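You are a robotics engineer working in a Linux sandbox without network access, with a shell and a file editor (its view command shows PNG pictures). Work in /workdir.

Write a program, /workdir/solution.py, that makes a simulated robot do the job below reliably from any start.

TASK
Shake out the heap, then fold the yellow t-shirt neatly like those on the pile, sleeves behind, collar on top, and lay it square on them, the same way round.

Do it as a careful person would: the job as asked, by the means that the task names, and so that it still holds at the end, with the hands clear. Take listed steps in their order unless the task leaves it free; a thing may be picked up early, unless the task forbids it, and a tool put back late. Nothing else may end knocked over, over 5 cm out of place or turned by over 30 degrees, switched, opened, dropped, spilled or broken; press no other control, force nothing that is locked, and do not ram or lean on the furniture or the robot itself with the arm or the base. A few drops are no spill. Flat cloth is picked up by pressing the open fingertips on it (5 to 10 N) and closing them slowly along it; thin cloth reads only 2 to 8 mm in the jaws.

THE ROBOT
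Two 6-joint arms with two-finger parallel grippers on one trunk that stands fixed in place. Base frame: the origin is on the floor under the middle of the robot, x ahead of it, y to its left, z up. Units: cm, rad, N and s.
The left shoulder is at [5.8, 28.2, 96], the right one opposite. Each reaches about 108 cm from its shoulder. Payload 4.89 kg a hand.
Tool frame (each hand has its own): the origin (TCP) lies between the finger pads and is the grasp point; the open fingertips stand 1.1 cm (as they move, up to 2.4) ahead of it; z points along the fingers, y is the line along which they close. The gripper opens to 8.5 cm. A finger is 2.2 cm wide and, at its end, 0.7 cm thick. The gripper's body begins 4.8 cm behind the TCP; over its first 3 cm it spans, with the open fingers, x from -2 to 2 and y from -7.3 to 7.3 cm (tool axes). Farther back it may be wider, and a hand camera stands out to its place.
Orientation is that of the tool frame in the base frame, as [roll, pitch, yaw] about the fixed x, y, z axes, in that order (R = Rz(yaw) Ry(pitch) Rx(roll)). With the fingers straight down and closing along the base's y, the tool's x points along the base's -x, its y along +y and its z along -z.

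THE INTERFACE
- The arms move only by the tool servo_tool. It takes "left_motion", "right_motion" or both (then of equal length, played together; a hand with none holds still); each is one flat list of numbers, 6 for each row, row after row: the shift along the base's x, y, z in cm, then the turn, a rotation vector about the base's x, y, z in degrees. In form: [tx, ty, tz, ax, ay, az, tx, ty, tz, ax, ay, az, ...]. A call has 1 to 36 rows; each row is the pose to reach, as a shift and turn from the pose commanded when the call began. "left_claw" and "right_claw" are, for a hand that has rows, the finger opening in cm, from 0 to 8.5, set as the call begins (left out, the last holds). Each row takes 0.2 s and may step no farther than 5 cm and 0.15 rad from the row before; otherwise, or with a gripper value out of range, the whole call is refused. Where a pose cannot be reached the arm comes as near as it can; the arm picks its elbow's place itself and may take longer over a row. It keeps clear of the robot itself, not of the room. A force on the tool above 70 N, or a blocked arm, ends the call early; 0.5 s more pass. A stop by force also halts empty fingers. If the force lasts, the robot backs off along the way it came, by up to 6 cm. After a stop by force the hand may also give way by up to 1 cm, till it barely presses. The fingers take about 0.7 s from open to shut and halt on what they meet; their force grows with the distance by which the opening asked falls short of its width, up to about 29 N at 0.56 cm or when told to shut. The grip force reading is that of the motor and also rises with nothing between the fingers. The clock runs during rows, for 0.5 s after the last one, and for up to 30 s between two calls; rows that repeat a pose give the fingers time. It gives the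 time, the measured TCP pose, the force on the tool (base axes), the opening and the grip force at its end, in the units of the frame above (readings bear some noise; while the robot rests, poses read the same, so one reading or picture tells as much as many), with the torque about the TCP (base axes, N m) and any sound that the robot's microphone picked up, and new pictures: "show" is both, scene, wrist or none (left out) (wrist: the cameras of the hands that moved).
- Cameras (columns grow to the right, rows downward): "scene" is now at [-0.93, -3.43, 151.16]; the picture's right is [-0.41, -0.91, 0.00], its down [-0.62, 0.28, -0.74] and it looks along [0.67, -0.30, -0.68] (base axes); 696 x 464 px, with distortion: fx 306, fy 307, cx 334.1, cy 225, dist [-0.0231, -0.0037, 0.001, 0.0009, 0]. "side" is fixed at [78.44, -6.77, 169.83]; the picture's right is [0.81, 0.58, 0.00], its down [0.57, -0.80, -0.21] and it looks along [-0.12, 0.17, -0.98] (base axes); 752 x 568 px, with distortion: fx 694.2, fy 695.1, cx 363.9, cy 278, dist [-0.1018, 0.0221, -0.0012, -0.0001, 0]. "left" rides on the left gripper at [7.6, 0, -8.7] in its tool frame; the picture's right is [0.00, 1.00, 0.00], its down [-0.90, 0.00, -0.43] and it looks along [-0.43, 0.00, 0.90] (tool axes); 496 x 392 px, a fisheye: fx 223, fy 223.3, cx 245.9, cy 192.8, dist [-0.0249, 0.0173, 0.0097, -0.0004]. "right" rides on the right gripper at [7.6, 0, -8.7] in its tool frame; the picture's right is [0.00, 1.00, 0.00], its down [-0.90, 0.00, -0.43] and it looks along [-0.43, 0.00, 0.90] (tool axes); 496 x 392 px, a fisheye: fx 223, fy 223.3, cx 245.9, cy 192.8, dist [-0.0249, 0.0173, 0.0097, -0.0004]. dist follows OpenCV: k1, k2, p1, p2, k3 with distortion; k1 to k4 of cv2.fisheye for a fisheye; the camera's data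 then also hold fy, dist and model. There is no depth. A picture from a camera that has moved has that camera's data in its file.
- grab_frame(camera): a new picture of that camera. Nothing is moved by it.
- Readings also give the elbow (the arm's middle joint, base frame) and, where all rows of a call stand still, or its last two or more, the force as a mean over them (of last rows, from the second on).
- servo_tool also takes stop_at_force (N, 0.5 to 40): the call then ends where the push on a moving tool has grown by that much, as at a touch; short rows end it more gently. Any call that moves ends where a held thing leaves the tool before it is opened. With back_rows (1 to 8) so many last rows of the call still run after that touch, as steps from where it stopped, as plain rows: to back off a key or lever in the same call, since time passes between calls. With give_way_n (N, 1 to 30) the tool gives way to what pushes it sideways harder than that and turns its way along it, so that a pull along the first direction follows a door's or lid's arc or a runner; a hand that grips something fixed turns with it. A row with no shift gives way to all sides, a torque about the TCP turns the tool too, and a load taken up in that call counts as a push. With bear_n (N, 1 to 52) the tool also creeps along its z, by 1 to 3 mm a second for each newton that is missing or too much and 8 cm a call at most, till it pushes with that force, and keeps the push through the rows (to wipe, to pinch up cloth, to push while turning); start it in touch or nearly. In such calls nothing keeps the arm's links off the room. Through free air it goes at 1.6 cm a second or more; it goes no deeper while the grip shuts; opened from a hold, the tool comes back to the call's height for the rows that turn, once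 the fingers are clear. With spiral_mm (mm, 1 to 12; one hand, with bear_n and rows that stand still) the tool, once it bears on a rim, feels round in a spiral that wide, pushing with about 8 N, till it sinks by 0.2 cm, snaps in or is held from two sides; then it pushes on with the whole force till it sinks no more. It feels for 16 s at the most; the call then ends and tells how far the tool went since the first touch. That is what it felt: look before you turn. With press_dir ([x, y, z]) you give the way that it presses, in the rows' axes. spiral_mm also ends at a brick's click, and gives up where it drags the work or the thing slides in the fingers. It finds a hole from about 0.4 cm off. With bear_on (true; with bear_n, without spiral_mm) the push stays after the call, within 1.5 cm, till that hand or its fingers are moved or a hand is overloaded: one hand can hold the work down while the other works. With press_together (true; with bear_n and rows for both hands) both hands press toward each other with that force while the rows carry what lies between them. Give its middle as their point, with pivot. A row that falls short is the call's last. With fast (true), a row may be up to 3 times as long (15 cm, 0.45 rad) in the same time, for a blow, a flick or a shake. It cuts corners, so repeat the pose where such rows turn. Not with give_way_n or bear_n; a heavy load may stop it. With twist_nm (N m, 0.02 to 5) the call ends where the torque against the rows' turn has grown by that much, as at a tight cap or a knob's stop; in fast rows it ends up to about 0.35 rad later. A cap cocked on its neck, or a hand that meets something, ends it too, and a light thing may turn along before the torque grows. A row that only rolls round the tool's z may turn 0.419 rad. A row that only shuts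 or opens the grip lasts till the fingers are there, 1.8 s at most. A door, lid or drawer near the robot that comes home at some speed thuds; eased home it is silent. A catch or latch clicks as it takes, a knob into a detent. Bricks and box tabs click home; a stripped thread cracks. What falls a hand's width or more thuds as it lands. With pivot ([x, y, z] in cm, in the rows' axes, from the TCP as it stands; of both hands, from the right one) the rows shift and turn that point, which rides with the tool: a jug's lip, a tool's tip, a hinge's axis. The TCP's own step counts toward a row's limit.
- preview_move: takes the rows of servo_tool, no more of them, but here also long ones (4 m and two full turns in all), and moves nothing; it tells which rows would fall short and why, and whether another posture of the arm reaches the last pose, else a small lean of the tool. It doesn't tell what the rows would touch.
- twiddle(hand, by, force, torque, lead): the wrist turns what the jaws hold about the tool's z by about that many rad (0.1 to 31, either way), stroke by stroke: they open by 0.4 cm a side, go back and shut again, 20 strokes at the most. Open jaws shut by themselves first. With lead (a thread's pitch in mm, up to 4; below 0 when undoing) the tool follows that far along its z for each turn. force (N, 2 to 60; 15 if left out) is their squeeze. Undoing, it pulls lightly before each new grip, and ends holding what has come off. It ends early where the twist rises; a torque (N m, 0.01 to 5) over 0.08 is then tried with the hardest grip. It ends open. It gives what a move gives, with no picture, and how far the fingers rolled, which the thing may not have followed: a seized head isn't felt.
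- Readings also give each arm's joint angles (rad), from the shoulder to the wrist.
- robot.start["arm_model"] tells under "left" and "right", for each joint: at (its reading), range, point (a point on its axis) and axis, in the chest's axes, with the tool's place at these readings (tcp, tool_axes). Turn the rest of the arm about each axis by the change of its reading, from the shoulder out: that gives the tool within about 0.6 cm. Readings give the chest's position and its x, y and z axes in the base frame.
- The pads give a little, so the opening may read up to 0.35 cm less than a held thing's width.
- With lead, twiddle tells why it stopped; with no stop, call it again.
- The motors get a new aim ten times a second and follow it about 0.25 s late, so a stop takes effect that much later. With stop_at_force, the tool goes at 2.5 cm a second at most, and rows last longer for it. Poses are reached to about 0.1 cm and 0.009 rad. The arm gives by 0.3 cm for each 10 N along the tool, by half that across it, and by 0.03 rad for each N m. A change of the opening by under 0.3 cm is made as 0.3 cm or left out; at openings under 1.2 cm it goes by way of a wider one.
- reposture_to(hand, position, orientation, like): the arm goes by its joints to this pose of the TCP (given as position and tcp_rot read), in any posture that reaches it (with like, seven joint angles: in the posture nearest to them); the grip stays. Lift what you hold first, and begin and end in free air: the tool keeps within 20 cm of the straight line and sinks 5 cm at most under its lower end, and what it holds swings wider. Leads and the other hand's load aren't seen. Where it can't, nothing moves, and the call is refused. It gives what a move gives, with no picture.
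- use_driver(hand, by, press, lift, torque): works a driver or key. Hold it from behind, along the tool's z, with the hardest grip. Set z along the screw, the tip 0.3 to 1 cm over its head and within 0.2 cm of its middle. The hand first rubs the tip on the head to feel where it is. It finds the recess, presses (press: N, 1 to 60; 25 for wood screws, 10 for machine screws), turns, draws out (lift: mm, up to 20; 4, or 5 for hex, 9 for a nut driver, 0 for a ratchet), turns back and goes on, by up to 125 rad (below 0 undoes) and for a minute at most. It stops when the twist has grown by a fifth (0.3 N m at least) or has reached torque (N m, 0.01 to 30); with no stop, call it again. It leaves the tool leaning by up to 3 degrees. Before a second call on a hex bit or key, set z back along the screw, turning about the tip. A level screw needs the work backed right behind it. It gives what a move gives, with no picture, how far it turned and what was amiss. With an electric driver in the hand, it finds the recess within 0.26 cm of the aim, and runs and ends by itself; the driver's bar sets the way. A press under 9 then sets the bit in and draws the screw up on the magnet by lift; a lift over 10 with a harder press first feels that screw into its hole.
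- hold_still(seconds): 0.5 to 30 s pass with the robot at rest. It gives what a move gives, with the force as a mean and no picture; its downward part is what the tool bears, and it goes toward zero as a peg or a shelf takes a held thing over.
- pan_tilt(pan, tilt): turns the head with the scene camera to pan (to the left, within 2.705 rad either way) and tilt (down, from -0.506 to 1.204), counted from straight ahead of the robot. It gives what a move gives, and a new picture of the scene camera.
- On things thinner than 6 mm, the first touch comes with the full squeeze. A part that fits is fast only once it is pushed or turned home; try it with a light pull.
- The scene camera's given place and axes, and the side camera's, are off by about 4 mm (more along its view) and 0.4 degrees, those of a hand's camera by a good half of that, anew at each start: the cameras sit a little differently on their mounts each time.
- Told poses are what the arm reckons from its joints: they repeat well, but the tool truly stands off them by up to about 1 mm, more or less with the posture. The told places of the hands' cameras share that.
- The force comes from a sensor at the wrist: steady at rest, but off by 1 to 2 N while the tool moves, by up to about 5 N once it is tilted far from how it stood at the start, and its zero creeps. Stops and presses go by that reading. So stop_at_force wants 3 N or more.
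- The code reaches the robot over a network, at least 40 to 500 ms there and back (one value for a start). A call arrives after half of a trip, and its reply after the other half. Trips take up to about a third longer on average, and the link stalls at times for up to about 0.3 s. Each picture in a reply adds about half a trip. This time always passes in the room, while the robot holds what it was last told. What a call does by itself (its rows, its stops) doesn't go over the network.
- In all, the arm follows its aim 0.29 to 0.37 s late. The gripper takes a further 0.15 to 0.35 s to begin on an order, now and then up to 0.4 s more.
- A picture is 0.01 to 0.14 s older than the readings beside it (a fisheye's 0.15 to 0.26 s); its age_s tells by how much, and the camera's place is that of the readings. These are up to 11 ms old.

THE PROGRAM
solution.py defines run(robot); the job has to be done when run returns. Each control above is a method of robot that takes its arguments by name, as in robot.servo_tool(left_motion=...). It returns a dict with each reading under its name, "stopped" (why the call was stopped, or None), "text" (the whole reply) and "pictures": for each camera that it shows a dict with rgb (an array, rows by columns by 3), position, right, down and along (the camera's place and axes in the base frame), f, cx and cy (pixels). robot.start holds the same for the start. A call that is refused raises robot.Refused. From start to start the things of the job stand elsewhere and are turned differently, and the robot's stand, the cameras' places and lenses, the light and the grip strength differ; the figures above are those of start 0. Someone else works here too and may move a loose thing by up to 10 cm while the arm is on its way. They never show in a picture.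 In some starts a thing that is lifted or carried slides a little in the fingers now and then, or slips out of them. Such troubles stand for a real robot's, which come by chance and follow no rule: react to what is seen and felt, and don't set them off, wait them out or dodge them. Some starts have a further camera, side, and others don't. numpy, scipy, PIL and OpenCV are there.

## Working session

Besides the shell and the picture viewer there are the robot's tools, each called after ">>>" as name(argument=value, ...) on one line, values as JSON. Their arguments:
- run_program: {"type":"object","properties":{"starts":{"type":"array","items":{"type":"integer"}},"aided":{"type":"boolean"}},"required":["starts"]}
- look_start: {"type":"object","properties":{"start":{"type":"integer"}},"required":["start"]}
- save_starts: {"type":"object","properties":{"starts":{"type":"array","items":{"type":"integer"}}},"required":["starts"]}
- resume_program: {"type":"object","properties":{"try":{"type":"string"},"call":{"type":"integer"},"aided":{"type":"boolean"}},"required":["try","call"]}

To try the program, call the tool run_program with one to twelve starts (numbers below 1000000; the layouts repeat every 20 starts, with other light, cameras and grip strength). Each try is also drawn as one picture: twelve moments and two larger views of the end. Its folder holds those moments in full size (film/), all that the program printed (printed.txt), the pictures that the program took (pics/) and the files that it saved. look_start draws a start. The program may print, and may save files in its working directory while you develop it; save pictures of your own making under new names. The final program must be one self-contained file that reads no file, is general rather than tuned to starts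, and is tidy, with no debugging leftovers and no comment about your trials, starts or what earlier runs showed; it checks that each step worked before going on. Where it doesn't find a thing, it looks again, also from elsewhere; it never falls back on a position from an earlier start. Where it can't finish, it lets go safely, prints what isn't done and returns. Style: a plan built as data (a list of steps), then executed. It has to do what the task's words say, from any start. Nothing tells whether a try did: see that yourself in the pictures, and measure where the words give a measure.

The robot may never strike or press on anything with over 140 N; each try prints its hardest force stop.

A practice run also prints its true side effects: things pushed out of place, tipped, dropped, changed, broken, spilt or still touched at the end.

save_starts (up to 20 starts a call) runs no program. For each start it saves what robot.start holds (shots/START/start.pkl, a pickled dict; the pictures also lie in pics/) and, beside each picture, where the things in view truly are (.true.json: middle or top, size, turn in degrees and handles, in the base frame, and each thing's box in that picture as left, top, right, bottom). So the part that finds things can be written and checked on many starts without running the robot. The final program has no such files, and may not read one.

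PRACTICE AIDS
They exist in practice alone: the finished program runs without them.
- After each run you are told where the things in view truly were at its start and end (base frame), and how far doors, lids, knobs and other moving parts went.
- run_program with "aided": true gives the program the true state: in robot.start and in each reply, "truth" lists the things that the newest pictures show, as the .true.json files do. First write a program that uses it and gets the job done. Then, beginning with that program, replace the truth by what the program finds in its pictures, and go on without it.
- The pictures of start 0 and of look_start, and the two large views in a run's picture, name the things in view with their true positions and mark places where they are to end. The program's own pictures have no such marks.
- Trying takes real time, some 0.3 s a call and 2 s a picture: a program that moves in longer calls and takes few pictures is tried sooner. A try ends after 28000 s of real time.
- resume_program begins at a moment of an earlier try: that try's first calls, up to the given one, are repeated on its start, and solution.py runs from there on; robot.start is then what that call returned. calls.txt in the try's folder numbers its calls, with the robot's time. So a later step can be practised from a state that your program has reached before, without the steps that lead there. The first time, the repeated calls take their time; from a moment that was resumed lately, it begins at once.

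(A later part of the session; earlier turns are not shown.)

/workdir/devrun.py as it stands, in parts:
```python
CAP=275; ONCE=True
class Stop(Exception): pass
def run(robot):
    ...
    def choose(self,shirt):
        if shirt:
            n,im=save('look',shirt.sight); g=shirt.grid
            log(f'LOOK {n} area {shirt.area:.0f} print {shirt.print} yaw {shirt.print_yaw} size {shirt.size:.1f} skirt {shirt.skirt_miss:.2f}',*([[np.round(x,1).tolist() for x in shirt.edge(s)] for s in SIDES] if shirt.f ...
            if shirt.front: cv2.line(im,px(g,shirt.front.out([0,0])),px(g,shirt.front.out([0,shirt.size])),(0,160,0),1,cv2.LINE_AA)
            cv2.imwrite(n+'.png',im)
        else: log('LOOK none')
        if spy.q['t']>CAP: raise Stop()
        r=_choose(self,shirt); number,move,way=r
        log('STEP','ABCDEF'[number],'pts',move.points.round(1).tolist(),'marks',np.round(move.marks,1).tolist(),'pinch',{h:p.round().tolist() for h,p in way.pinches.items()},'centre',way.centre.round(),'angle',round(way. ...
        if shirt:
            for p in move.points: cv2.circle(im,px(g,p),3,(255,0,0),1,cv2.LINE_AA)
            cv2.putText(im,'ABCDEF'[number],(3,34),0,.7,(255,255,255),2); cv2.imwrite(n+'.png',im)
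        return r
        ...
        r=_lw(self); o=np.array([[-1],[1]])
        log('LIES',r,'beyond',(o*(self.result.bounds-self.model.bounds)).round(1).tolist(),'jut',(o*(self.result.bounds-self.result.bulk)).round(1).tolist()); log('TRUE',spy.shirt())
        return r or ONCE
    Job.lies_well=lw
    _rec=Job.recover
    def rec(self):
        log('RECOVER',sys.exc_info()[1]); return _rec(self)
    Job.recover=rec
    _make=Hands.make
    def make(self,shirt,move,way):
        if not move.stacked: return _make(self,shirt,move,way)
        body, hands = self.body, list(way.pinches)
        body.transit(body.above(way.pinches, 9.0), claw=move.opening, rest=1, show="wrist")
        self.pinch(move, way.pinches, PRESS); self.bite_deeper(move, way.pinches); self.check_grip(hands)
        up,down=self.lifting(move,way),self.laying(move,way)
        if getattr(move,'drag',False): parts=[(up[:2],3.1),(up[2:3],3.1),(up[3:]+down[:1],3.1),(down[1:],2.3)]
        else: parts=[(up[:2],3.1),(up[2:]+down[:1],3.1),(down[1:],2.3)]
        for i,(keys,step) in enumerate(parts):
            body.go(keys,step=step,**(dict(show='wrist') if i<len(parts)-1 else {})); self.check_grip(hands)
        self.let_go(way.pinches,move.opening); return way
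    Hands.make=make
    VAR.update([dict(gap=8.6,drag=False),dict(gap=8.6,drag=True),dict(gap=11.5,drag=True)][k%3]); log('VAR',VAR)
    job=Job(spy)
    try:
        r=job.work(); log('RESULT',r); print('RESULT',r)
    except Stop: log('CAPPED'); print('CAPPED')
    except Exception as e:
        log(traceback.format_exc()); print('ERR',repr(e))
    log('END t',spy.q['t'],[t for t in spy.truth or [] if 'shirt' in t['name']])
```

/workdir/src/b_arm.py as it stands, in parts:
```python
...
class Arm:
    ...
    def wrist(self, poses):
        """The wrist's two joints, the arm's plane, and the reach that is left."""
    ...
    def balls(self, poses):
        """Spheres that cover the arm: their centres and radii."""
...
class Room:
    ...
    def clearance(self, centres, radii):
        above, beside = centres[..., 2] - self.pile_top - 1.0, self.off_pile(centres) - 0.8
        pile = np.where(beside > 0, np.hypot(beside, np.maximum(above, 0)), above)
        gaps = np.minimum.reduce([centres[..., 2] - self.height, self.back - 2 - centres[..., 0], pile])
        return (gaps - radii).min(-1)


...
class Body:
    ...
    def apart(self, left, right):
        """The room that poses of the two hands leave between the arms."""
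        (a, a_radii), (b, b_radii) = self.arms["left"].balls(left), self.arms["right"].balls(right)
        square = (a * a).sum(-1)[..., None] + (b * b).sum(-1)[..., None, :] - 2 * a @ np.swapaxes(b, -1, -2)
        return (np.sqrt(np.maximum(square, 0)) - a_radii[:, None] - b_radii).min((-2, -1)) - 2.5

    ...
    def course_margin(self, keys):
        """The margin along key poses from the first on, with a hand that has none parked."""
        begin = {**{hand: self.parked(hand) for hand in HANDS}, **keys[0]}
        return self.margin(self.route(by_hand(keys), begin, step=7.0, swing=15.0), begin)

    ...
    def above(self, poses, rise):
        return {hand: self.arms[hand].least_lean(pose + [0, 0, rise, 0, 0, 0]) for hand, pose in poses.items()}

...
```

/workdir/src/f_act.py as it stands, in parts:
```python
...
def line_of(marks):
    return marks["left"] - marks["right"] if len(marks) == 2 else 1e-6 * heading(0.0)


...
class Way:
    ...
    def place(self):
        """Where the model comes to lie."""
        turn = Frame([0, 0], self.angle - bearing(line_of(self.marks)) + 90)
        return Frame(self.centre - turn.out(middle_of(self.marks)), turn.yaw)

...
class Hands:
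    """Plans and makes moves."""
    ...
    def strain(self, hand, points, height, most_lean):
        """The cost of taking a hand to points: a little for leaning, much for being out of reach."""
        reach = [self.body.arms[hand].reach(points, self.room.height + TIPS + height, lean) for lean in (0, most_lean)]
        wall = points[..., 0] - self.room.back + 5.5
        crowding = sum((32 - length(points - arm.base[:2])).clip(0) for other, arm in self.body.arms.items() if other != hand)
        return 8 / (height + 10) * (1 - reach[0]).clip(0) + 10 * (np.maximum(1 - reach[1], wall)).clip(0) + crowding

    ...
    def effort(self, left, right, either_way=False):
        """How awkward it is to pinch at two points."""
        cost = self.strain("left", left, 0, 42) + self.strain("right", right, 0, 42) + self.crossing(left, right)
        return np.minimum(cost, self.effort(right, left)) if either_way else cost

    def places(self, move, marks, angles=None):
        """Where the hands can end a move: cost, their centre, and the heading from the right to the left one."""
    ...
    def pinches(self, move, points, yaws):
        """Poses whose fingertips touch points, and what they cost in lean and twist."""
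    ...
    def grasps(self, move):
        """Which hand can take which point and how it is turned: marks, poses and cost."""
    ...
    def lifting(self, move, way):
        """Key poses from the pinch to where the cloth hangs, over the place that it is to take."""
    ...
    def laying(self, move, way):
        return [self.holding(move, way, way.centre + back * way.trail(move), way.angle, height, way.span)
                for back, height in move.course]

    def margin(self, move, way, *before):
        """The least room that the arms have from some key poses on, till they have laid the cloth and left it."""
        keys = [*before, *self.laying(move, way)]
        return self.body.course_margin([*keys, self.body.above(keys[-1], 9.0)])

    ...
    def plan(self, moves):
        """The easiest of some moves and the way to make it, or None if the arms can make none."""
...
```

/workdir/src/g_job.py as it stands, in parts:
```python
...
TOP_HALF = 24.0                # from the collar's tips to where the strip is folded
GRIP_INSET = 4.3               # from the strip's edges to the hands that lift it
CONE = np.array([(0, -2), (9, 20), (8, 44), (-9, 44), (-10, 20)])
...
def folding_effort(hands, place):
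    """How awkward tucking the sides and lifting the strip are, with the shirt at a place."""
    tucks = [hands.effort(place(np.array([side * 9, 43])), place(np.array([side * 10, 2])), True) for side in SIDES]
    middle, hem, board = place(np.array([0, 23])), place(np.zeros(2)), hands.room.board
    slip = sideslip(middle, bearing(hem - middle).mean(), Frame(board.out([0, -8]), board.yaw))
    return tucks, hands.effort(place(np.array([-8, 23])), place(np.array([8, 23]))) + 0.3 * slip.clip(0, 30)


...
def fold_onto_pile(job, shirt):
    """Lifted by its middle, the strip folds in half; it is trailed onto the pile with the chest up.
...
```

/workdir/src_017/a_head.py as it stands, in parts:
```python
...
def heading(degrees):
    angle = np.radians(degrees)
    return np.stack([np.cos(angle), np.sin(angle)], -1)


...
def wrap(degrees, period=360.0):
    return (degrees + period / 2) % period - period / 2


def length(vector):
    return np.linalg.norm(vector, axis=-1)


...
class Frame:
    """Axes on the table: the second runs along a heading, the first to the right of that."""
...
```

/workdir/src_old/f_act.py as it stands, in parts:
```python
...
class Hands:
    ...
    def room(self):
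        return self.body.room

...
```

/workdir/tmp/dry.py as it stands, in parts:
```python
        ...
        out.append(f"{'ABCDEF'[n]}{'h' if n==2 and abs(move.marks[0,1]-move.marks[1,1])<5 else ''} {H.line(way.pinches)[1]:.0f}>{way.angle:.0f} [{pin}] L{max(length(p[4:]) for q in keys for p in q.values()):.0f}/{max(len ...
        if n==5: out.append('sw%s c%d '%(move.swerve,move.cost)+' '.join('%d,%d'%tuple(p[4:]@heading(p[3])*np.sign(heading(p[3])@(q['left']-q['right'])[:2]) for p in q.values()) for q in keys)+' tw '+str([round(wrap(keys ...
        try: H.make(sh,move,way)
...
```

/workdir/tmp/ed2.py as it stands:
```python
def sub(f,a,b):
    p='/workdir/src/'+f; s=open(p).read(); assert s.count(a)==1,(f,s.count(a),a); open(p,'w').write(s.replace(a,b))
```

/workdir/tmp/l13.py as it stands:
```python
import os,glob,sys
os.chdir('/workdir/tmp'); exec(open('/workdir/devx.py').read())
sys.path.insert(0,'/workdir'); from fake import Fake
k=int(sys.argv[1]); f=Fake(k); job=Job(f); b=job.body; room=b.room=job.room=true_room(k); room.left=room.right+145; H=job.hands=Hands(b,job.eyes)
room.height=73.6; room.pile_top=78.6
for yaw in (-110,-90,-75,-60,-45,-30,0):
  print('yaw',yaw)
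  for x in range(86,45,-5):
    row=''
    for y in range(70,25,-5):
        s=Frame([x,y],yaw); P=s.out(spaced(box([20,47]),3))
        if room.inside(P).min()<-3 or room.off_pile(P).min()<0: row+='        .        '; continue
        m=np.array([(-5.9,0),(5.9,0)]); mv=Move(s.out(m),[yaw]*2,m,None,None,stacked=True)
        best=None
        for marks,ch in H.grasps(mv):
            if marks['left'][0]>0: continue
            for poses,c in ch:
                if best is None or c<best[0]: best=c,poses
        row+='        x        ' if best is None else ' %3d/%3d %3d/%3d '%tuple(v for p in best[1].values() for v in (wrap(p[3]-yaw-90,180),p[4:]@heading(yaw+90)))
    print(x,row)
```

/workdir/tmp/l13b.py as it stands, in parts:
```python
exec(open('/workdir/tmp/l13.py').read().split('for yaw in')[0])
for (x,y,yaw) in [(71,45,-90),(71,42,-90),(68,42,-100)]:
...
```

View /workdir/tmp/dry.png

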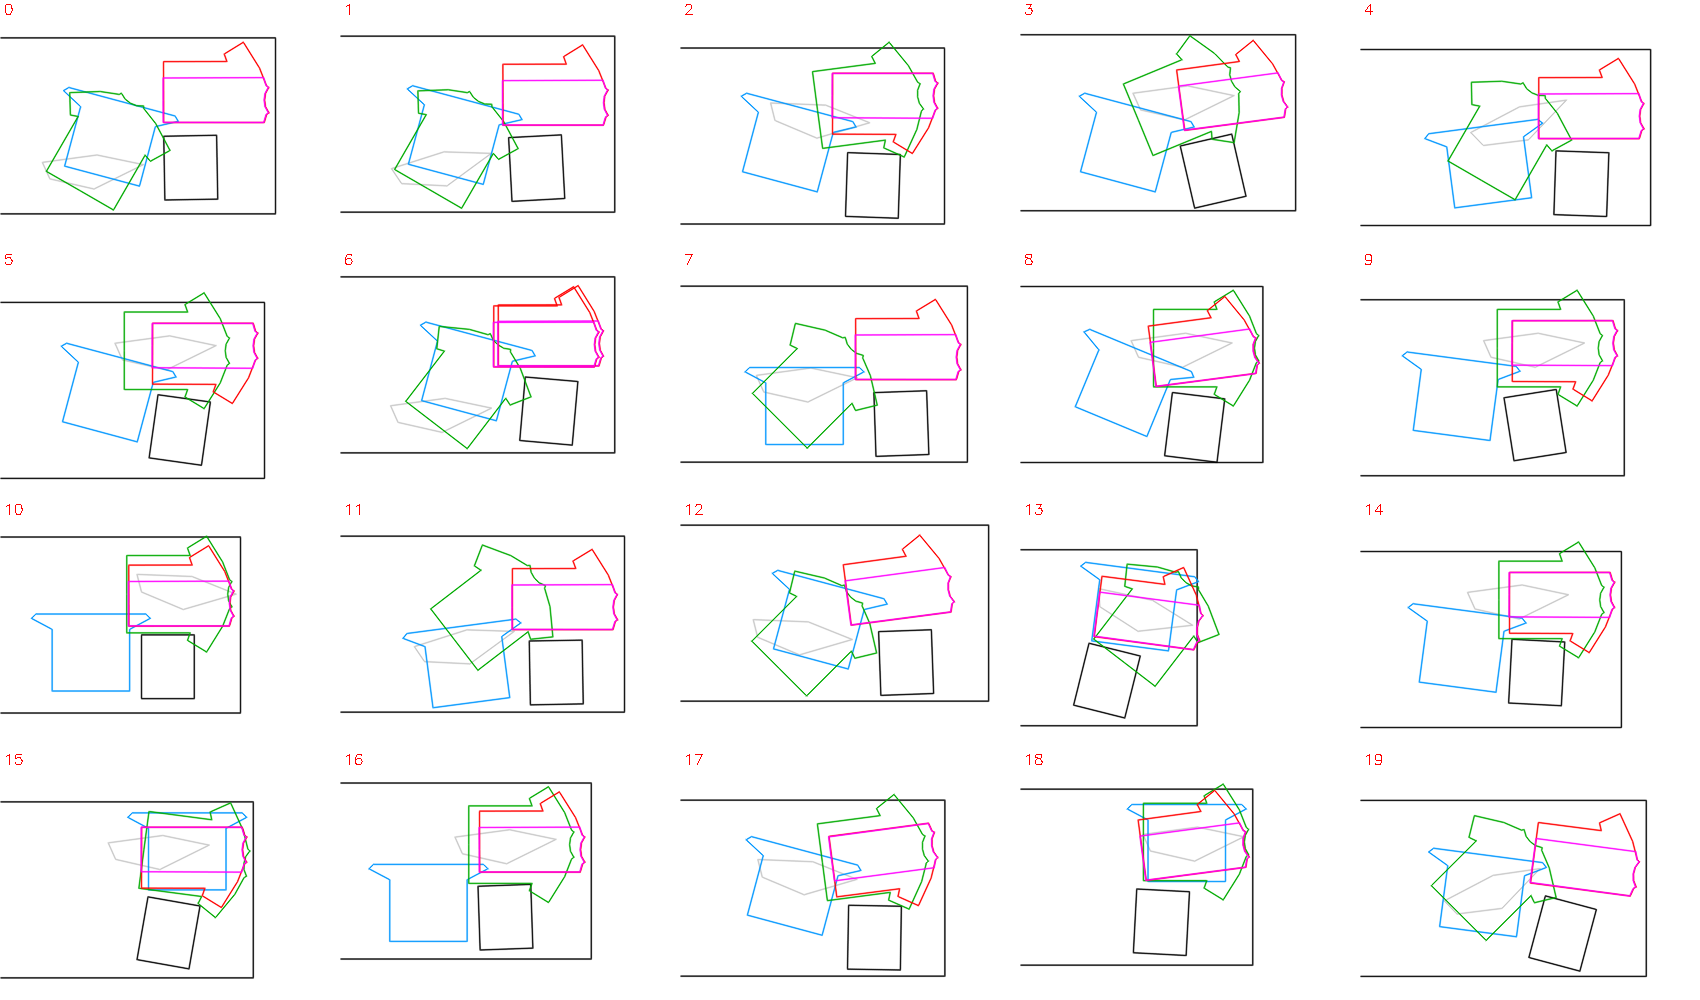

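```bash
cd /workdir; cat > tmp/fmap.py <<'EOF'
exec(open('/workdir/tmp/l13.py').read().split('for yaw in')[0])
job.measure_pile=lambda:None; job.pile=Frame(room.board.origin,room.board.yaw)
class S:
    size=47.5
    def __init__(s,f): s.front=f
    def edge(s,side): return FOLD-float(sys.argv[2]),0.2
def tryit(x,y,yaw,verbose=False):
    sh=S(Frame(Frame([x,y],yaw).out([0,-23.5]),yaw)); r=H.plan(fold_onto_pile(job,sh))
    if not r: return '        x        '
    move,way=r; m=H.margin(move,way,way.pinches,*H.lifting(move,way))
    return ' %s%3d/%3d%3d/%3d%s'%({None:'h',0.0:' ',0.35:'s'}[move.swerve],*(v for p in way.pinches.values() for v in (wrap(p[3]-yaw-90,180),p[4:]@heading(yaw+90))),'!' if m<-0.4 else ' ')
if len(sys.argv)<4:
  for yaw in (-100,-90,-78):
    print('yaw',yaw,list(range(int(room.board.origin[1])+12,int(room.board.origin[1])-20,-6)))
    for x in range(92,70,-3):
        print(x,''.join(tryit(x,y,yaw) for y in range(int(room.board.origin[1])+12,int(room.board.origin[1])-20,-6)),flush=True)
EOF
(python3 tmp/fmap.py 6 0 > tmp/a.txt & python3 tmp/fmap.py 10 0 > tmp/b.txt; wait); cat tmp/a.txt tmp/b.txt
```

```text
yaw -100 [17, 11, 5, -1, -7, -13]
92  s 22/  9-89/  0         x          -37/ 19 14/ 43   -44/ 31  0/ 40   -37/ 35  7/ 34         x        
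89  s  0/  4  0/ 44!        x                x          -37/ 19  7/ 44!  -52/ 24  0/ 20   -37/ 35  7/ 34 
86  h  0/  0  0/ 40         x          -90/  0  0/ 10         x          -37/ 27  7/ 24!  -52/ 24  0/ 19 
83  h  0/ -9  0/ 30    37/ -7  0/ 19         x          -90/  0  0/  9         x          -52/ 21  0/ 20 
80  h  0/-15  0/ 25     0/ -9  0/ 19    30/ -8  0/ 19         x          -90/  0  0/ 10   -90/  0  0/  9 
77  h  0/-15  0/ 24     0/-15  0/ 20    15/ -9  0/ 19     7/ -4  0/ 20         x           82/ -5  0/ 14!
74  h 22/-13-14/ 24!        x           15/-19  0/  9!        x            7/ -4  0/ 20!  -22/  4  7/ 29 
71         x                x                x                x                x          -22/  0  7/ 29 
yaw -90 [17, 11, 5, -1, -7, -13]
92  h  0/ 10  0/ 45!  -22/ 13 22/ 41   -37/ 19  7/ 44   -45/ 24  0/ 45   -45/ 31  0/ 40  s-22/ 41 22/ 13!
89  h  0/  5 -7/ 44!  -15/  9 15/ 43!  -30/ 12  7/ 44!  -37/ 15  0/ 45!  -45/ 21  0/ 45   -44/ 31  0/ 40 
86  h  0/  0-15/ 38         x           82/ -3  0/  5   -90/  0  0/ 10   -45/ 17  7/ 24   -44/ 24  0/ 45 
83  h  0/  0-15/ 38     7/ -4  0/ 20         x           75/ -7  0/  0    82/ -5  0/  5   -45/ 17  0/ 45 
80  h  0/-15  0/ 20     7/ -9  0/ 20     7/ -4  0/ 20     0/  0  0/ 20!   75/ -7  0/  0    -7/ 14  0/ 45 
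77  h  0/-20  0/ 20     0/-15  0/ 20     0/-15  0/ 20     0/ -5  0/ 20     0/  0  7/ 19     0/ 10  0/ 35 
74         x                x            7/-19  0/ 10!        x            0/ -5  0/ 20!    0/  5  0/ 30 
71         x                x                x                x                x            0/ -5  0/ 30 
yaw -78 [17, 11, 5, -1, -7, -13]
92  h  0/ 10  0/ 45     0/ 15 15/ 43   -45/ 14  0/ 40   -45/ 21  0/ 45   -52/ 24  0/ 20   -45/ 31  0/ 40 
89    67/ -7  0/ 25    75/ -9 -7/ 14     0/ 15  7/ 44   -45/ 14  0/ 40   -45/ 21  0/ 45   -52/ 24  0/ 20 
86  h  0/ -5  0/ 20   -22/  0 15/ 24     0/  5  7/ 24    75/ -9  0/  0   -52/ 12  0/ 25   -44/ 21  0/ 45 
83     0/-10  0/ 20     0/ -5  0/ 20    15/ -4  0/ 19    60/-17-15/  4   -15/ 14  7/ 29   -45/ 14  0/ 40 
80  h  0/-15  0/ 19     0/-15  0/ 20     0/ -5  0/ 19     0/  0  7/ 19     0/ 10  7/ 29     0/ 20  0/ 45 
77  h  0/-19  0/ 20     0/-19  0/ 20     0/-15  0/ 20     0/ -5  0/ 19     0/  0  0/ 20     0/ 10  0/ 30 
74         x                x            0/-20  0/  5!    0/-15-14/  9     0/-10  0/ 19!    0/  5  0/ 25 
71         x                x                x                x                x            0/  0  0/ 19 
yaw -100 [35, 29, 23, 17, 11, 5]
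92         x                x         s  0/  9 30/ 38  s 22/ 13-90/  0!        x          -37/ 19 15/ 43 
89         x                x         s  0/  0 15/ 43  s  0/  5  0/ 44!        x                x        
86         x         h -7/ -9 89/  0  s -7/ -4-89/  0  s 22/  0  0/ 35!    0/  0  0/ 39!   -7/  4  0/ 44 
83  h  0/  0 52/ 27! s  0/-15 89/  0  s  0/ -9  7/ 19  s 22/ -9  0/ 19         x            0/  0  7/ 34 
80  h  0/-10 75/ 11  s  0/-19 45/ 14  s  0/-15  0/ 19     0/-15  0/ 20!    0/-10  0/ 20     0/ -4  0/ 30 
77  h  0/-24 82/  3  s  0/-20 15/ 19  s  0/-19  0/ 19     0/-20  0/ 19     0/-15  0/ 20     0/-10  0/ 30 
74  s  0/-25-82/ -3  s  0/-20  0/ 19  s  0/-19  0/ 19     0/-19  0/ 19     0/-20  0/ 19     0/-10  0/ 30 
71         x                x           30/-25  0/  0!        x            0/-24  0/ 15!    0/-10  0/ 30 
yaw -90 [35, 29, 23, 17, 11, 5]
92         x                x         s  0/  5 15/ 43  s  0/ 10  0/ 45!  -22/ 13 22/ 41   -37/ 19  7/ 44 
89         x         s  0/  0 30/ 38  s  0/  0  0/ 45  s  0/  5  0/ 45!    0/ 10  0/ 45   -29/ 12  7/ 44 
86         x         s -7/ -9-89/  0  s -7/ -4-90/  0  s  0/ -5  0/ 35!    0/  0  7/ 39     0/  5  0/ 45 
83  h  0/  0 45/ 31! s  0/-15 30/ 21  s  0/-15  0/ 20    15/ -9  0/ 20     7/ -4  7/ 24     0/  0  0/ 40 
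80  h  0/-20-90/  0  s  0/-20 22/ 18  s  0/-15  0/ 20     0/-15  0/ 20     7/ -9  0/ 20     0/  0  0/ 40 
77  h  0/-25 75/  7  s  0/-20  0/ 20     0/-20  0/ 20!    0/-20  0/ 20     0/-15  0/ 20     0/  0  0/ 40 
74  h  0/-20 30/ 17  s  0/-20  0/ 20     0/-20  0/ 20     0/-20  0/ 20     0/-20  0/ 20     0/ -5  0/ 35 
71         x                x                x           15/-28  0/  0!        x            0/ -5  0/ 35 
yaw -78 [35, 29, 23, 17, 11, 5]
92         x         s 22/  9 22/ 41! s  0/  4  0/ 45     0/ 15 22/ 41     0/ 15 15/ 43   -45/ 14  0/ 40 
89         x         s  0/  0  7/ 44  s  0/  0  0/ 39     0/  5  0/ 45    -7/  4  0/ 45     0/ 15  7/ 44 
86         x         s  0/  0  0/ 40! s  7/  0  0/ 30     0/  0  0/ 30     0/  0  0/ 40     0/  4  0/ 45 
83  h  0/ -5 30/ 34! s  0/-15 15/ 24     0/-15  0/ 20     0/-10  0/ 20     0/  0  0/ 40     0/  0  0/ 40 
80  h  0/-15 45/ 21  s  0/-20  0/ 20     0/-20  0/ 20     0/-15  0/ 20     0/  0  0/ 40     0/  0  0/ 40 
77  h  0/-20 60/ 12  s  0/-20  0/ 20     0/-20  0/ 19     0/-20  0/ 19     0/ -5  0/ 34     0/  0  0/ 40 
74  h  0/-20  7/ 19     0/-20  0/ 20     0/-20  0/ 20     0/-20  0/ 20     0/-10  0/ 30     0/  0  0/ 40 
71         x                x                x                x            0/-25  0/  0!    0/  0  0/ 40 
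```

```bash
cd /workdir; cat > tmp/fdbg.py <<'EOF'
exec(open('/workdir/tmp/fmap.py').read())
x,y,yaw=eval(sys.argv[3]); sh=S(Frame(Frame([x,y],yaw).out([0,-23.5]),yaw))
def parts(q): return 'ap%.1f'%b.apart(q['left'],q['right'])+' '+' '.join('r%.1f c%.1f'%(b.arms[h].wrist(q[h])[3],room.clearance(*b.arms[h].balls(q[h]))) for h in HANDS)
for move in fold_onto_pile(job,sh)[:2]:
    for marks,ch in H.grasps(move):
        if marks['left'][0]>0: continue
        for poses,c in ch:
            _,centre,angle=H.places(move,marks)[0]; way=Way(poses,marks,centre,angle,length(line_of(marks)))
            keys=[poses,*H.lifting(move,way),*H.laying(move,way)]
            print(move.swerve,'cost',round(c,1),'margin',round(H.margin(move,way,*keys[:-5]),1))
            for a,q in zip([keys[0]]+keys,keys): print('    ',[q[h].round().astype(int).tolist() for h in HANDS],parts(q),'seg %.1f'%b.course_margin([a,q]))
EOF
python3 tmp/fdbg.py 6 0 83,5,-90
```

```text
(no output)
```

```bash
cd /workdir; cat > tmp/fdbg2.py <<'EOF'
exec(open('/workdir/tmp/fmap.py').read())
x,y,yaw=eval(sys.argv[3]); s=Frame([x,y],yaw); m=s.out([(-5.85,0),(5.85,0)]); u=heading(yaw+90)
def parts(q): return 'ap%.1f'%b.apart(q['left'],q['right'])+' '+' '.join('r%.1f c%.1f'%(b.arms[h].wrist(q[h])[3],room.clearance(*b.arms[h].balls(q[h]))) for h in HANDS)
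def worst(q):
    (a,ar),(c,cr)=b.arms['left'].balls(q['left']),b.arms['right'].balls(q['right']); d=length(a[:,None]-c)-ar[:,None]-cr; return np.unravel_index(d.argmin(),d.shape)
for ly in (0,180):
  for ry in (0,180):
    for ll,rl in ((-10,20),(-5,20),(0,20),(0,25),(0,30),(0,40),(5,45)):
        q={'left':np.array([*m[0],76.5,wrap(yaw+90+ly),*(ll*u)]),'right':np.array([*m[1],76.5,wrap(yaw+90+ry),*(rl*u)])}
        print(ly,ry,ll,rl,parts(q),[int(i) for i in worst(q)],'| up',parts(b.above(q,9)))
EOF
python3 tmp/fdbg2.py 6 0 83,5,-90
```

```text
0 0 -10 20 ap-0.6 r-3.1 c2.6 r13.1 c0.1 [28, 26] | up ap-2.7 r1.3 c11.5 r12.5 c9.1
0 0 -5 20 ap-1.6 r-1.0 c2.6 r13.1 c0.1 [28, 26] | up ap-3.2 r2.0 c11.5 r12.5 c9.1
0 0 0 20 ap-2.6 r1.0 c2.6 r13.1 c0.1 [28, 26] | up ap-3.3 r1.3 c11.6 r12.5 c9.1
0 0 0 25 ap-1.7 r1.0 c2.6 r14.4 c-0.8 [28, 26] | up ap-2.2 r1.3 c11.6 r13.9 c8.2
0 0 0 30 ap-0.9 r1.0 c2.6 r15.5 c-1.9 [28, 26] | up ap-1.4 r1.3 c11.6 r15.3 c7.1
0 0 0 40 ap0.7 r1.0 c2.6 r17.1 c-4.0 [28, 26] | up ap0.1 r1.3 c11.6 r17.4 c5.0
0 0 5 45 ap0.4 r3.0 c2.6 r17.4 c-5.1 [28, 26] | up ap0.4 r2.0 c11.6 r17.4 c3.9
0 180 -10 20 ap-7.4 r-3.1 c2.6 r8.7 c2.5 [28, 28] | up ap-6.3 r1.3 c11.5 r8.7 c10.3
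0 180 -5 20 ap-7.4 r-1.0 c2.6 r8.7 c2.5 [28, 28] | up ap-5.9 r2.0 c11.5 r8.7 c10.3
0 180 0 20 ap-6.6 r1.0 c2.6 r8.7 c2.5 [28, 28] | up ap-6.1 r1.3 c11.6 r8.7 c10.3
0 180 0 25 ap-6.4 r1.0 c2.6 r8.5 c2.5 [28, 28] | up ap-6.0 r1.3 c11.6 r8.5 c10.2
0 180 0 30 ap-5.8 r1.0 c2.6 r8.1 c2.5 [28, 28] | up ap-5.6 r1.3 c11.6 r8.1 c10.1
0 180 0 40 ap-4.2 r1.0 c2.6 r6.5 c1.8 [28, 28] | up ap-4.3 r1.3 c11.6 r6.5 c9.6
0 180 5 45 ap-3.5 r3.0 c2.6 r5.4 c0.9 [28, 28] | up ap-3.5 r2.0 c11.6 r5.4 c9.0
180 0 -10 20 ap2.0 r-3.1 c2.6 r13.1 c0.1 [21, 24] | up ap-5.8 r1.1 c8.7 r12.5 c9.1
180 0 -5 20 ap-0.2 r-1.0 c2.6 r13.1 c0.1 [21, 24] | up ap-7.1 r1.3 c6.6 r12.5 c9.1
180 0 0 20 ap-2.3 r-0.4 c2.6 r13.1 c0.1 [21, 24] | up ap-7.1 r1.1 c5.9 r12.5 c9.1
180 0 0 25 ap-0.7 r-0.4 c2.6 r14.4 c-0.8 [21, 24] | up ap-6.8 r1.1 c5.9 r13.9 c8.2
180 0 0 30 ap0.9 r-0.4 c2.6 r15.5 c-1.9 [21, 27] | up ap-6.3 r1.1 c5.9 r15.3 c7.1
180 0 0 40 ap2.9 r-0.4 c2.6 r17.1 c-4.0 [21, 27] | up ap-5.2 r1.1 c5.9 r17.4 c5.0
180 0 5 45 ap2.1 r-0.2 c2.6 r17.4 c-5.1 [21, 27] | up ap-5.4 r1.1 c3.7 r17.4 c3.9
180 180 -10 20 ap-1.3 r-3.1 c2.6 r8.7 c2.5 [27, 28] | up ap-5.8 r1.1 c8.7 r8.7 c10.3
180 180 -5 20 ap-2.5 r-1.0 c2.6 r8.7 c2.5 [27, 28] | up ap-7.1 r1.3 c6.6 r8.7 c10.3
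180 180 0 20 ap-3.7 r-0.4 c2.6 r8.7 c2.5 [27, 28] | up ap-7.1 r1.1 c5.9 r8.7 c10.3
180 180 0 25 ap-3.1 r-0.4 c2.6 r8.5 c2.5 [27, 28] | up ap-6.8 r1.1 c5.9 r8.5 c10.2
180 180 0 30 ap-2.2 r-0.4 c2.6 r8.1 c2.5 [27, 28] | up ap-6.3 r1.1 c5.9 r8.1 c10.1
180 180 0 40 ap-0.2 r-0.4 c2.6 r6.5 c1.8 [27, 28] | up ap-5.2 r1.1 c5.9 r6.5 c9.6
180 180 5 45 ap-0.4 r-0.2 c2.6 r5.4 c0.9 [27, 28] | up ap-5.4 r1.1 c3.7 r5.4 c9.0
```

```bash
cd /workdir; python3 - <<'EOF'
exec(open('/workdir/tmp/ed2.py').read())
sub('g_job.py','GRIP_INSET = 4.3 ','GRIP_INSET = 3.4 ')
sub('g_job.py','''    return tucks, hands.effort(place(np.array([-8, 23])), place(np.array([8, 23]))) + 0.3 * slip.clip(0, 30)
''','''    cramp = hands.strain("left", place(np.array([-11, 23])), 0, 0)
    return tucks, hands.effort(place(np.array([-8, 23])), place(np.array([8, 23]))) + 0.2 * (slip.clip(0, 40) + cramp)
''')
EOF
(python3 tmp/fmap.py 6 0.3 > tmp/a.txt & python3 tmp/fmap.py 12 0.3 > tmp/b.txt; wait); cat tmp/a.txt tmp/b.txt
sed -i "s/'sw%s c%d '%(move.swerve,move.cost)/'at %s sw%s c%d '%(move.points.mean(0).round(),move.swerve,move.cost)/" tmp/dry.py; bash tmp/dryall.sh | sed -E 's/^([0-9]+ [0-9]+) A[^|]*\|[^|]*\|/\1/' | cut -c1-200
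```

```text
yaw -100 [17, 11, 5, -1, -7, -13]
92  s 22/ 13-89/  0         x          -37/ 35  7/ 29   -45/ 31  0/ 30   -29/ 38  0/ 39!        x        
89  s  0/  5  0/ 40  s  0/  9-15/ 38!        x          -37/ 35  7/ 29   -45/ 28  0/ 24   -30/ 38  0/ 35!
86  h  0/  0  0/ 35   -90/  0  0/  4   -90/  0  0/  0         x          -45/ 28  0/ 20   -44/ 28  0/ 25 
83  h  0/  0  0/ 35     0/ -5  0/ 19!        x          -90/  0  0/  0         x          -52/ 21  0/ 15 
80  h  0/ -9  0/ 20     0/-10  0/ 20    15/ -4  0/ 19         x          -90/  0  0/  0   -37/ 15  7/ 29 
77  h  0/-10  0/ 19     0/ -9  0/ 19     0/-10  0/ 20     0/ -5  0/ 20    75/ -6  0/  0   -90/  0  0/  0 
74  h 22/-13-15/ 14!        x                x                x                x          -22/  4  7/ 29 
71         x                x                x                x                x            0/  0  7/ 29 
yaw -90 [17, 11, 5, -1, -7, -13]
92  h -7/  9  0/ 45   -22/ 13 15/ 43   -44/ 28  0/ 25   -44/ 24  0/ 30   -37/ 35  0/ 35         x        
89  h 15/  4-15/ 38   -90/  0  0/ 20!  -90/  0  0/ 15   -37/ 19  7/ 39!  -45/ 24  0/ 30   -45/ 31  0/ 30 
86  s  0/  0-15/ 33    75/ -5  0/ 15    82/ -4  0/  0   -90/  0  0/  0   -52/ 18  0/ 15   -45/ 24  0/ 30 
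83  h  0/-10  0/ 20     0/ -5  0/ 20         x           82/ -3  0/  0   -90/  0  0/  0   -37/ 19  0/ 45 
80  h  0/-10  0/ 20     0/-10  0/ 20     0/ -5  0/ 20     0/  0  0/ 20    75/-10  0/  0   -22/ 13  0/ 45 
77  h  0/-10  0/ 20     0/-10  0/ 20     0/-10  0/ 20     0/ -5  0/ 20     0/  0  0/ 20!  -22/  9  7/ 29 
74         x                x                x                x                x            0/  5  0/ 30 
71         x                x                x                x                x            0/  0  0/ 30 
yaw -78 [17, 11, 5, -1, -7, -13]
92  h  0/ 10  0/ 45    -7/ 14  7/ 44   -37/ 15  0/ 40   -45/ 21  0/ 30   -44/ 28  0/ 25   -45/ 31  0/ 30 
89  h  0/  5  7/ 34!   75/-11 -7/  4    82/ -4 -7/ 14   -37/ 15  0/ 39   -45/ 21  0/ 30   -45/ 28  0/ 25 
86  h  0/ -5  0/ 20     0/  0 15/ 24    67/-17 -7/  0   -30/ 12  7/ 24   -15/ 19  7/ 34   -45/ 21  0/ 30 
83     0/-10  0/ 20     0/ -5  0/ 19     0/  0  7/ 19     0/  5  7/ 19   -29/ 12  7/ 29   -37/ 19  0/ 45 
80  h  0/-10  0/ 20     0/-10  0/ 20     0/-10  0/ 20     0/  0  0/ 20     0/ 10  7/ 29     0/ 20  0/ 45 
77  h  0/-10  0/ 20     0/-10  0/ 20     0/-10  0/ 20     0/-10  0/ 19     0/  0  0/ 19     0/ 10  0/ 39 
74         x            7/-29-14/ -9!        x            0/-15  0/  5!    7/ -9-15/  4     0/  5  0/ 20 
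71         x                x                x                x                x            0/  0  0/ 15 
yaw -100 [10, 4, -2, -8, -14, -20]
92  h-30/ 17 22/ 41   -45/ 28  7/ 19   -45/ 31  0/ 30         x                x                x        
89     0/ 10  0/ 44!        x          -45/ 31  0/ 30   -45/ 28  0/ 24   -37/ 35  0/ 35!        x        
86     0/  5 -7/ 39         x                x          -52/ 21  0/ 15   -44/ 28  0/ 20   -37/ 35  7/ 29!
83     0/  0 -7/ 34    82/ -3  0/  0   -90/  0  0/  0         x          -52/ 21  0/ 15   -37/ 35  7/ 29 
80     0/ -5  0/ 24    15/ -4  0/ 19    82/ -3  0/  0   -90/  0  0/  0   -37/ 27  7/ 19!  -52/ 24  0/  9 
77     0/-10  0/ 20     0/ -9  0/ 19     7/ -4  0/ 20    82/ -3  0/  0   -90/  0  0/  0   -52/ 18  0/ 15 
74     0/-19  7/  4!        x                x                x                x          -37/ 15  7/ 29 
71         x                x                x                x                x          -22/  9  7/ 29 
yaw -90 [10, 4, -2, -8, -14, -20]
92   -29/ 17 14/ 43   -45/ 28  0/ 25   -45/ 28  0/ 25   -37/ 35  0/ 35         x                x        
89   -90/  0  0/ 15   -22/ 13  7/ 44!  -37/ 19  0/ 45!  -45/ 24  0/ 30   -37/ 35  0/ 35!        x        
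86     0/  5 15/ 24!  -90/  0  0/  0   -90/  0  0/  0   -52/ 18  0/ 15   -52/ 24  0/ 10   -45/ 31  0/ 30 
83     7/ -4  0/ 20         x           82/ -3  0/  0   -90/  0  0/  0   -52/ 18  0/ 15   -45/ 28  0/ 25 
80     0/-10  0/ 20     7/ -4  0/ 20     0/  0  0/ 20!   82/ -3  0/  0   -45/ 14  7/ 19   -44/ 21  0/ 30 
77     0/-10  0/ 20     0/-10  0/ 20     0/ -5  0/ 20    67/-11  0/ 15    75/-11  0/  0   -45/ 17  0/ 30 
74     0/-25  7/  9         x                x                x           67/-15-14/-33!  -37/ 11  7/ 29 
71         x                x                x                x                x            0/ 10  0/ 30 
yaw -78 [10, 4, -2, -8, -14, -20]
92    -7/ 14  7/ 44   -37/ 19  0/ 45   -44/ 24  0/ 30   -45/ 31  0/ 30         x                x        
89     0/ 10  0/ 39     0/ 15  0/ 45!  -90/  0-15/  9   -44/ 24  0/ 30   -44/ 31  0/ 30         x        
86     0/  0  7/ 24   -22/  4  7/ 24    75/-11  0/  0   -52/ 15  0/ 15   -44/ 24  0/ 30   -45/ 31  0/ 30 
83     0/ -5  0/ 20     0/  0  0/ 20    67/-13-15/  0   -37/ 11  7/ 19   -52/ 15  0/ 15   -45/ 28  0/ 25 
80     0/ -9  0/ 20     0/ -5  0/ 15     0/  0  0/ 20   -30/  8  7/ 19   -45/ 10  0/ 25   -44/ 21  0/ 30 
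77     0/ -9  0/ 20     0/ -5  0/ 15     0/  0  0/ 19     0/  0  0/ 19     0/ 15  7/ 29    -7/ 24  0/ 40 
74     0/-20 -7/  4    15/-24-14/ -9         x            0/ -5  0/ 10!   52/-18-30/ -8     0/ 20  0/ 35 
71         x                x                x                x                x            0/ 10  0/ 25 
0 188 Ch 75>60 [0/0 0/0] L48/30 m1.0 | D 149>90 [0/0 37/40] L42/0 m0.8 | E 90>90 [0/0 0/0] L0/0 m2.6 | F 0>91 [0/10 0/20] L25/20 m0.1 | at [78.  8.] sw0.0 c0 -10,20 -10,20 -5,25 -10,25 -10,20 -10,20 -
1 187 Ch 75>60 [0/0 0/0] L48/6 m0.9 | D 149>90 [0/0 45/40] L48/0 m0.9 | E 90>90 [0/0 0/0] L0/0 m2.6 | F 0>93 [0/10 0/20] L30/20 m0.1 | at [78.  6.] sw0.0 c0 -10,20 -5,25 0,30 -10,25 -10,20 -9,20 -10,2
2 185 Ch 75>8 [0/0 0/0] L72/6 m1.1 | D 98>98 [0/0 0/20] L30/6 m0.8 | E 97>97 [0/0 0/0] L0/0 m1.6 | F 8>88 [0/0 0/30] L30/30 m0.5 | at [80.  8.] sw0.0 c0 0,30 0,30 0,30 0,30 0,30 0,29 0,30 0,30 0,30 0,
3 188 Ch 75>22 [0/0 0/0] L66/12 m0.8 | D 112>98 [0/0 0/0] L42/0 m0.8 | E 98>98 [0/0 0/10] L10/0 m1.1 | F 7>103 [0/10 0/20] L30/20 m0.1 | at [79.  7.] sw0.0 c0 -9,20 -4,25 0,30 -9,20 -10,20 -10,20 -10,
4 191 Ch 97>60 [0/0 0/0] L24/0 m1.0 | D 150>90 [0/0 0/0] L24/0 m0.9 | E 90>90 [0/0 0/0] L0/0 m2.6 | F 0>88 [0/5 0/15] L20/15 m0.4 | at [72. -5.] sw0.0 c0 -4,15 -4,15 -4,15 -5,19 -4,15 -5,15 -5,15 -5,1
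5 182 Ch 75>0 [0/0 0/0] L60/30 m0.4 | D 90>90 [0/0 0/0] L30/0 m0.0 | E 90>90 [0/0 0/0] L0/0 m2.6 | F 0>82 [0/10 0/20] L20/20 m0.1 | at [75.  7.] sw0.0 c0 -9,19 -9,19 -9,19 -9,19 -9,20 -10,19 -10,20 -1
6 188 Ch 75>52 [0/0 0/0] L36/6 m0.6 | D 142>90 [0/0 15/20] L42/0 m1.3 | E 90>90 [0/0 0/0] L0/0 m1.1 | F 0>85 [0/5 0/20] L35/25 m0.1 | at [81.  9.] sw0.0 c13 -5,20 -5,25 0,30 -5,35 -5,24 -5,25 -5,24 -5
7 188 Ch 90>45 [0/0 0/0] L30/6 m0.8 | D 135>98 [0/0 0/0] L30/0 m0.8 | E 98>98 [0/0 0/0] L0/0 m2.6 | F 7>92 [0/0 0/19] L25/20 m0.1 | at [77. -0.] sw0.0 c0 0,19 0,19 0,19 0,25 0,20 0,20 0,19 0,20 0,20 0
8 183 Ch 67>0 [0/9 0/0] L72/30 m-0.1 | D 90>98 [0/0 0/0] L48/0 m1.0 | E 98>98 [0/0 0/15] L15/6 m1.3 | F 7>83 [0/10 0/20] L40/20 m0.1 | at [76. 16.] sw0.0 c0 -10,20 -10,20 -10,20 -10,40 -10,20 -10,20 -
9 186 Ch 82>0 [0/5 0/0] L78/18 m-0.1 | D 90>90 [0/0 0/0] L30/0 m0.1 | E 90>90 [0/0 0/0] L0/0 m2.6 | F 0>99 [0/5 0/25] L25/25 m0.2 | at [76.  7.] sw0.0 c0 -5,25 -5,25 -5,25 -5,25 -5,25 -5,25 -4,25 -5,2
10 185 Ch 90>45 [0/5 0/0] L60/36 m0.9 | D 133>90 [0/0 67/45] L60/0 m0.9 | E 90>90 [0/0 0/10] L10/6 m1.7 | F 0>90 [0/10 0/20] L45/20 m0.1 | at [78. 18.] sw0.0 c0 -10,20 -10,20 -10,20 -10,45 -10,30 -10,
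11 188 Ch 97>38 [0/0 0/0] L54/0 m0.9 | D 127>90 [0/0 0/0] L30/0 m1.3 | E 90>90 [0/0 0/0] L0/0 m2.6 | F 0>91 [0/10 0/20] L30/20 m0.1 | at [76.  2.] sw0.0 c1 -10,20 -5,25 0,30 -10,20 -10,19 -10,19 -10,2
12 187 Ch 75>45 [0/0 0/0] L30/6 m0.8 | D 135>98 [0/0 0/0] L48/0 m1.1 | E 98>98 [0/0 0/20] L20/6 m1.2 | F 7>92 [0/10 0/20] L30/20 m0.1 | at [80.  8.] sw0.0 c21 -10,20 -5,25 0,30 -10,20 -10,20 -10,20 -1
13 189 Ch 82>52 [0/5 22/0] L42/24 m0.0 | D 145>82 [7/5 30/25] L48/0 m0.1 | E 83>83 [0/0 0/20] L20/12 m1.3 | F -3>76 [0/20 75/45] L45/45 m0.3 | at [70. 42.] swNone c30 -20,-44 -20,-44 -20,45 -20,45 -19
14 183 Ch 82>0 [0/0 0/0] L72/18 m0.1 | D 90>90 [0/0 0/0] L30/0 m0.0 | E 90>90 [0/0 0/0] L0/0 m2.6 | F 0>87 [0/10 0/20] L20/20 m0.1 | at [75.  8.] sw0.0 c0 -9,19 -9,19 -9,19 -9,19 -10,20 -9,19 -10,20 -
15 183 Ch 90>-8 [0/0 0/0] L60/18 m0.6 | D 83>90 [0/0 0/0] L12/0 m1.0 | E 90>90 [0/0 0/0] L0/0 m2.6 | F -0>80 [0/0 0/29] L45/30 m0.5 | at [80. 12.] sw0.0 c0 0,30 0,30 0,30 0,45 0,30 0,29 0,30 0,30 0,30
16 186 Ch 90>0 [0/5 0/0] L72/36 m-0.6 | D 90>90 [0/0 0/0] L42/0 m1.0 | E 90>90 [0/0 0/5] L5/0 m1.0 | F 0>92 [0/9 0/19] L45/20 m0.1 | at [80. 13.] sw0.0 c0 -9,19 -9,19 -4,24 -9,45 -10,25 -10,20 -10,20 
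17 184 Ch 75>8 [0/0 0/0] L72/0 m0.8 | D 98>98 [0/0 0/0] L24/0 m0.9 | E 97>97 [0/0 0/0] L0/0 m2.6 | F 8>89 [0/0 0/29] L30/30 m0.5 | at [79.  8.] sw0.0 c0 0,29 0,29 0,29 0,29 0,30 0,29 0,29 0,30 0,30 0,
18 182 Ch 90>0 [0/0 0/0] L72/54 m-0.2 | D 90>98 [0/0 0/0] L66/0 m1.2 | E 97>98 [0/0 15/29] L30/18 m1.2 | F 7>87 [0/0 0/30] L45/30 m0.5 | at [79. 21.] sw0.0 c0 0,30 0,30 0,30 0,45 0,35 0,30 0,30 0,30 0
19 189 Ch 82>45 [0/0 0/0] L30/6 m1.0 | D 135>82 [0/0 0/0] L24/0 m0.5 | E 83>83 [0/0 0/0] L0/0 m2.6 | F -8>75 [0/10 0/20] L25/20 m0.1 | at [72. -2.] sw0.0 c0 -10,20 -10,20 -5,25 -10,20 -9,20 -10,20 -9,
```

```bash
cd /workdir; python3 - <<'EOF'
s=open('devrun.py').read()
a=s.index("    _make=Hands.make"); b=s.index("    job=Job(spy)")
s=s[:a]+s[b:]
s=s.replace('CAP=275; ONCE=True','CAP=335; ONCE=False').replace("getattr(move,'bend',None)","move.swerve")
open('devrun.py','w').write(s)
EOF
cat > solution.py <<'EOF'
exec(open('/workdir/devx.py').read())
exec(open('/workdir/devrun.py').read())
EOF
python3 tmp/smoke.py 405 | cut -c1-220
```

```text
ERR IndexError('pop from empty list')
LOOK 01_look area 930 print [73.31512261  4.49991984] yaw -90.63735559145599 size 49.3 skirt 1.86 [[12.4, 9.2], 0.2] [[7.9, 8.9], 0.2]
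STEP D pts [[65.7, 29.8], [63.8, -13.0]] marks [[9.6, 2.2], [8.6, 45.0]] pinch {'left': [66.0, 30.0, 77.0, -94.0, -0.0, -0.0], 'right': [64.0, -13.0, 77.0, 86.0, 0.0, 0.0]} centre [65.  8.] angle 90 span 42.8 drag None
LOOK none
STEP A pts [[47.2, 11.8]] marks [[0.0, 0.0]] pinch {'left': [47.0, 12.0, 82.0, -8.0, 0.0, -0.0]} centre [81.  4.] angle 10 span 0.0 drag None
LOOK 02_look area 972 print None yaw None size 0.0 skirt 0.53
STEP C pts [[47.5, 34.7], [53.3, 63.5]] marks [[15.8, 1.7], [-15.8, 1.7]] pinch {'right': [47.0, 35.0, 77.0, 79.0, 0.0, 0.0], 'left': [53.0, 63.0, 77.0, 79.0, 0.0, 0.0]} centre [77. 38.] angle 8 span 31.6 drag None
LOOK 03_look area 930 print [73.31512261  4.49991984] yaw -90.63735559145599 size 49.3 skirt 1.86 [[12.4, 9.2], 0.2] [[7.9, 8.9], 0.2]
STEP D pts [[65.7, 29.8], [63.8, -13.0]] marks [[9.6, 2.2], [8.6, 45.0]] pinch {'left': [66.0, 30.0, 77.0, -94.0, -0.0, -0.0], 'right': [64.0, -13.0, 77.0, 86.0, 0.0, 0.0]} centre [65.  8.] angle 90 span 42.8 drag None
Traceback (most recent call last):
IndexError: pop from empty list

END t 95.2 [{'name': 'yellow t-shirt', 'centre': [75.1, 7.2, 77.5], 'corners': [[63.8, 5.5, 75.1], [69.9, -4.1, 74.1], [84.3, 6.4, 74.7], [81.5, 18.3, 74.3]], 'top_z': 87.1, 'own_corners': [[75.3, 15.2, 74.2], [77.5, 7.6
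```

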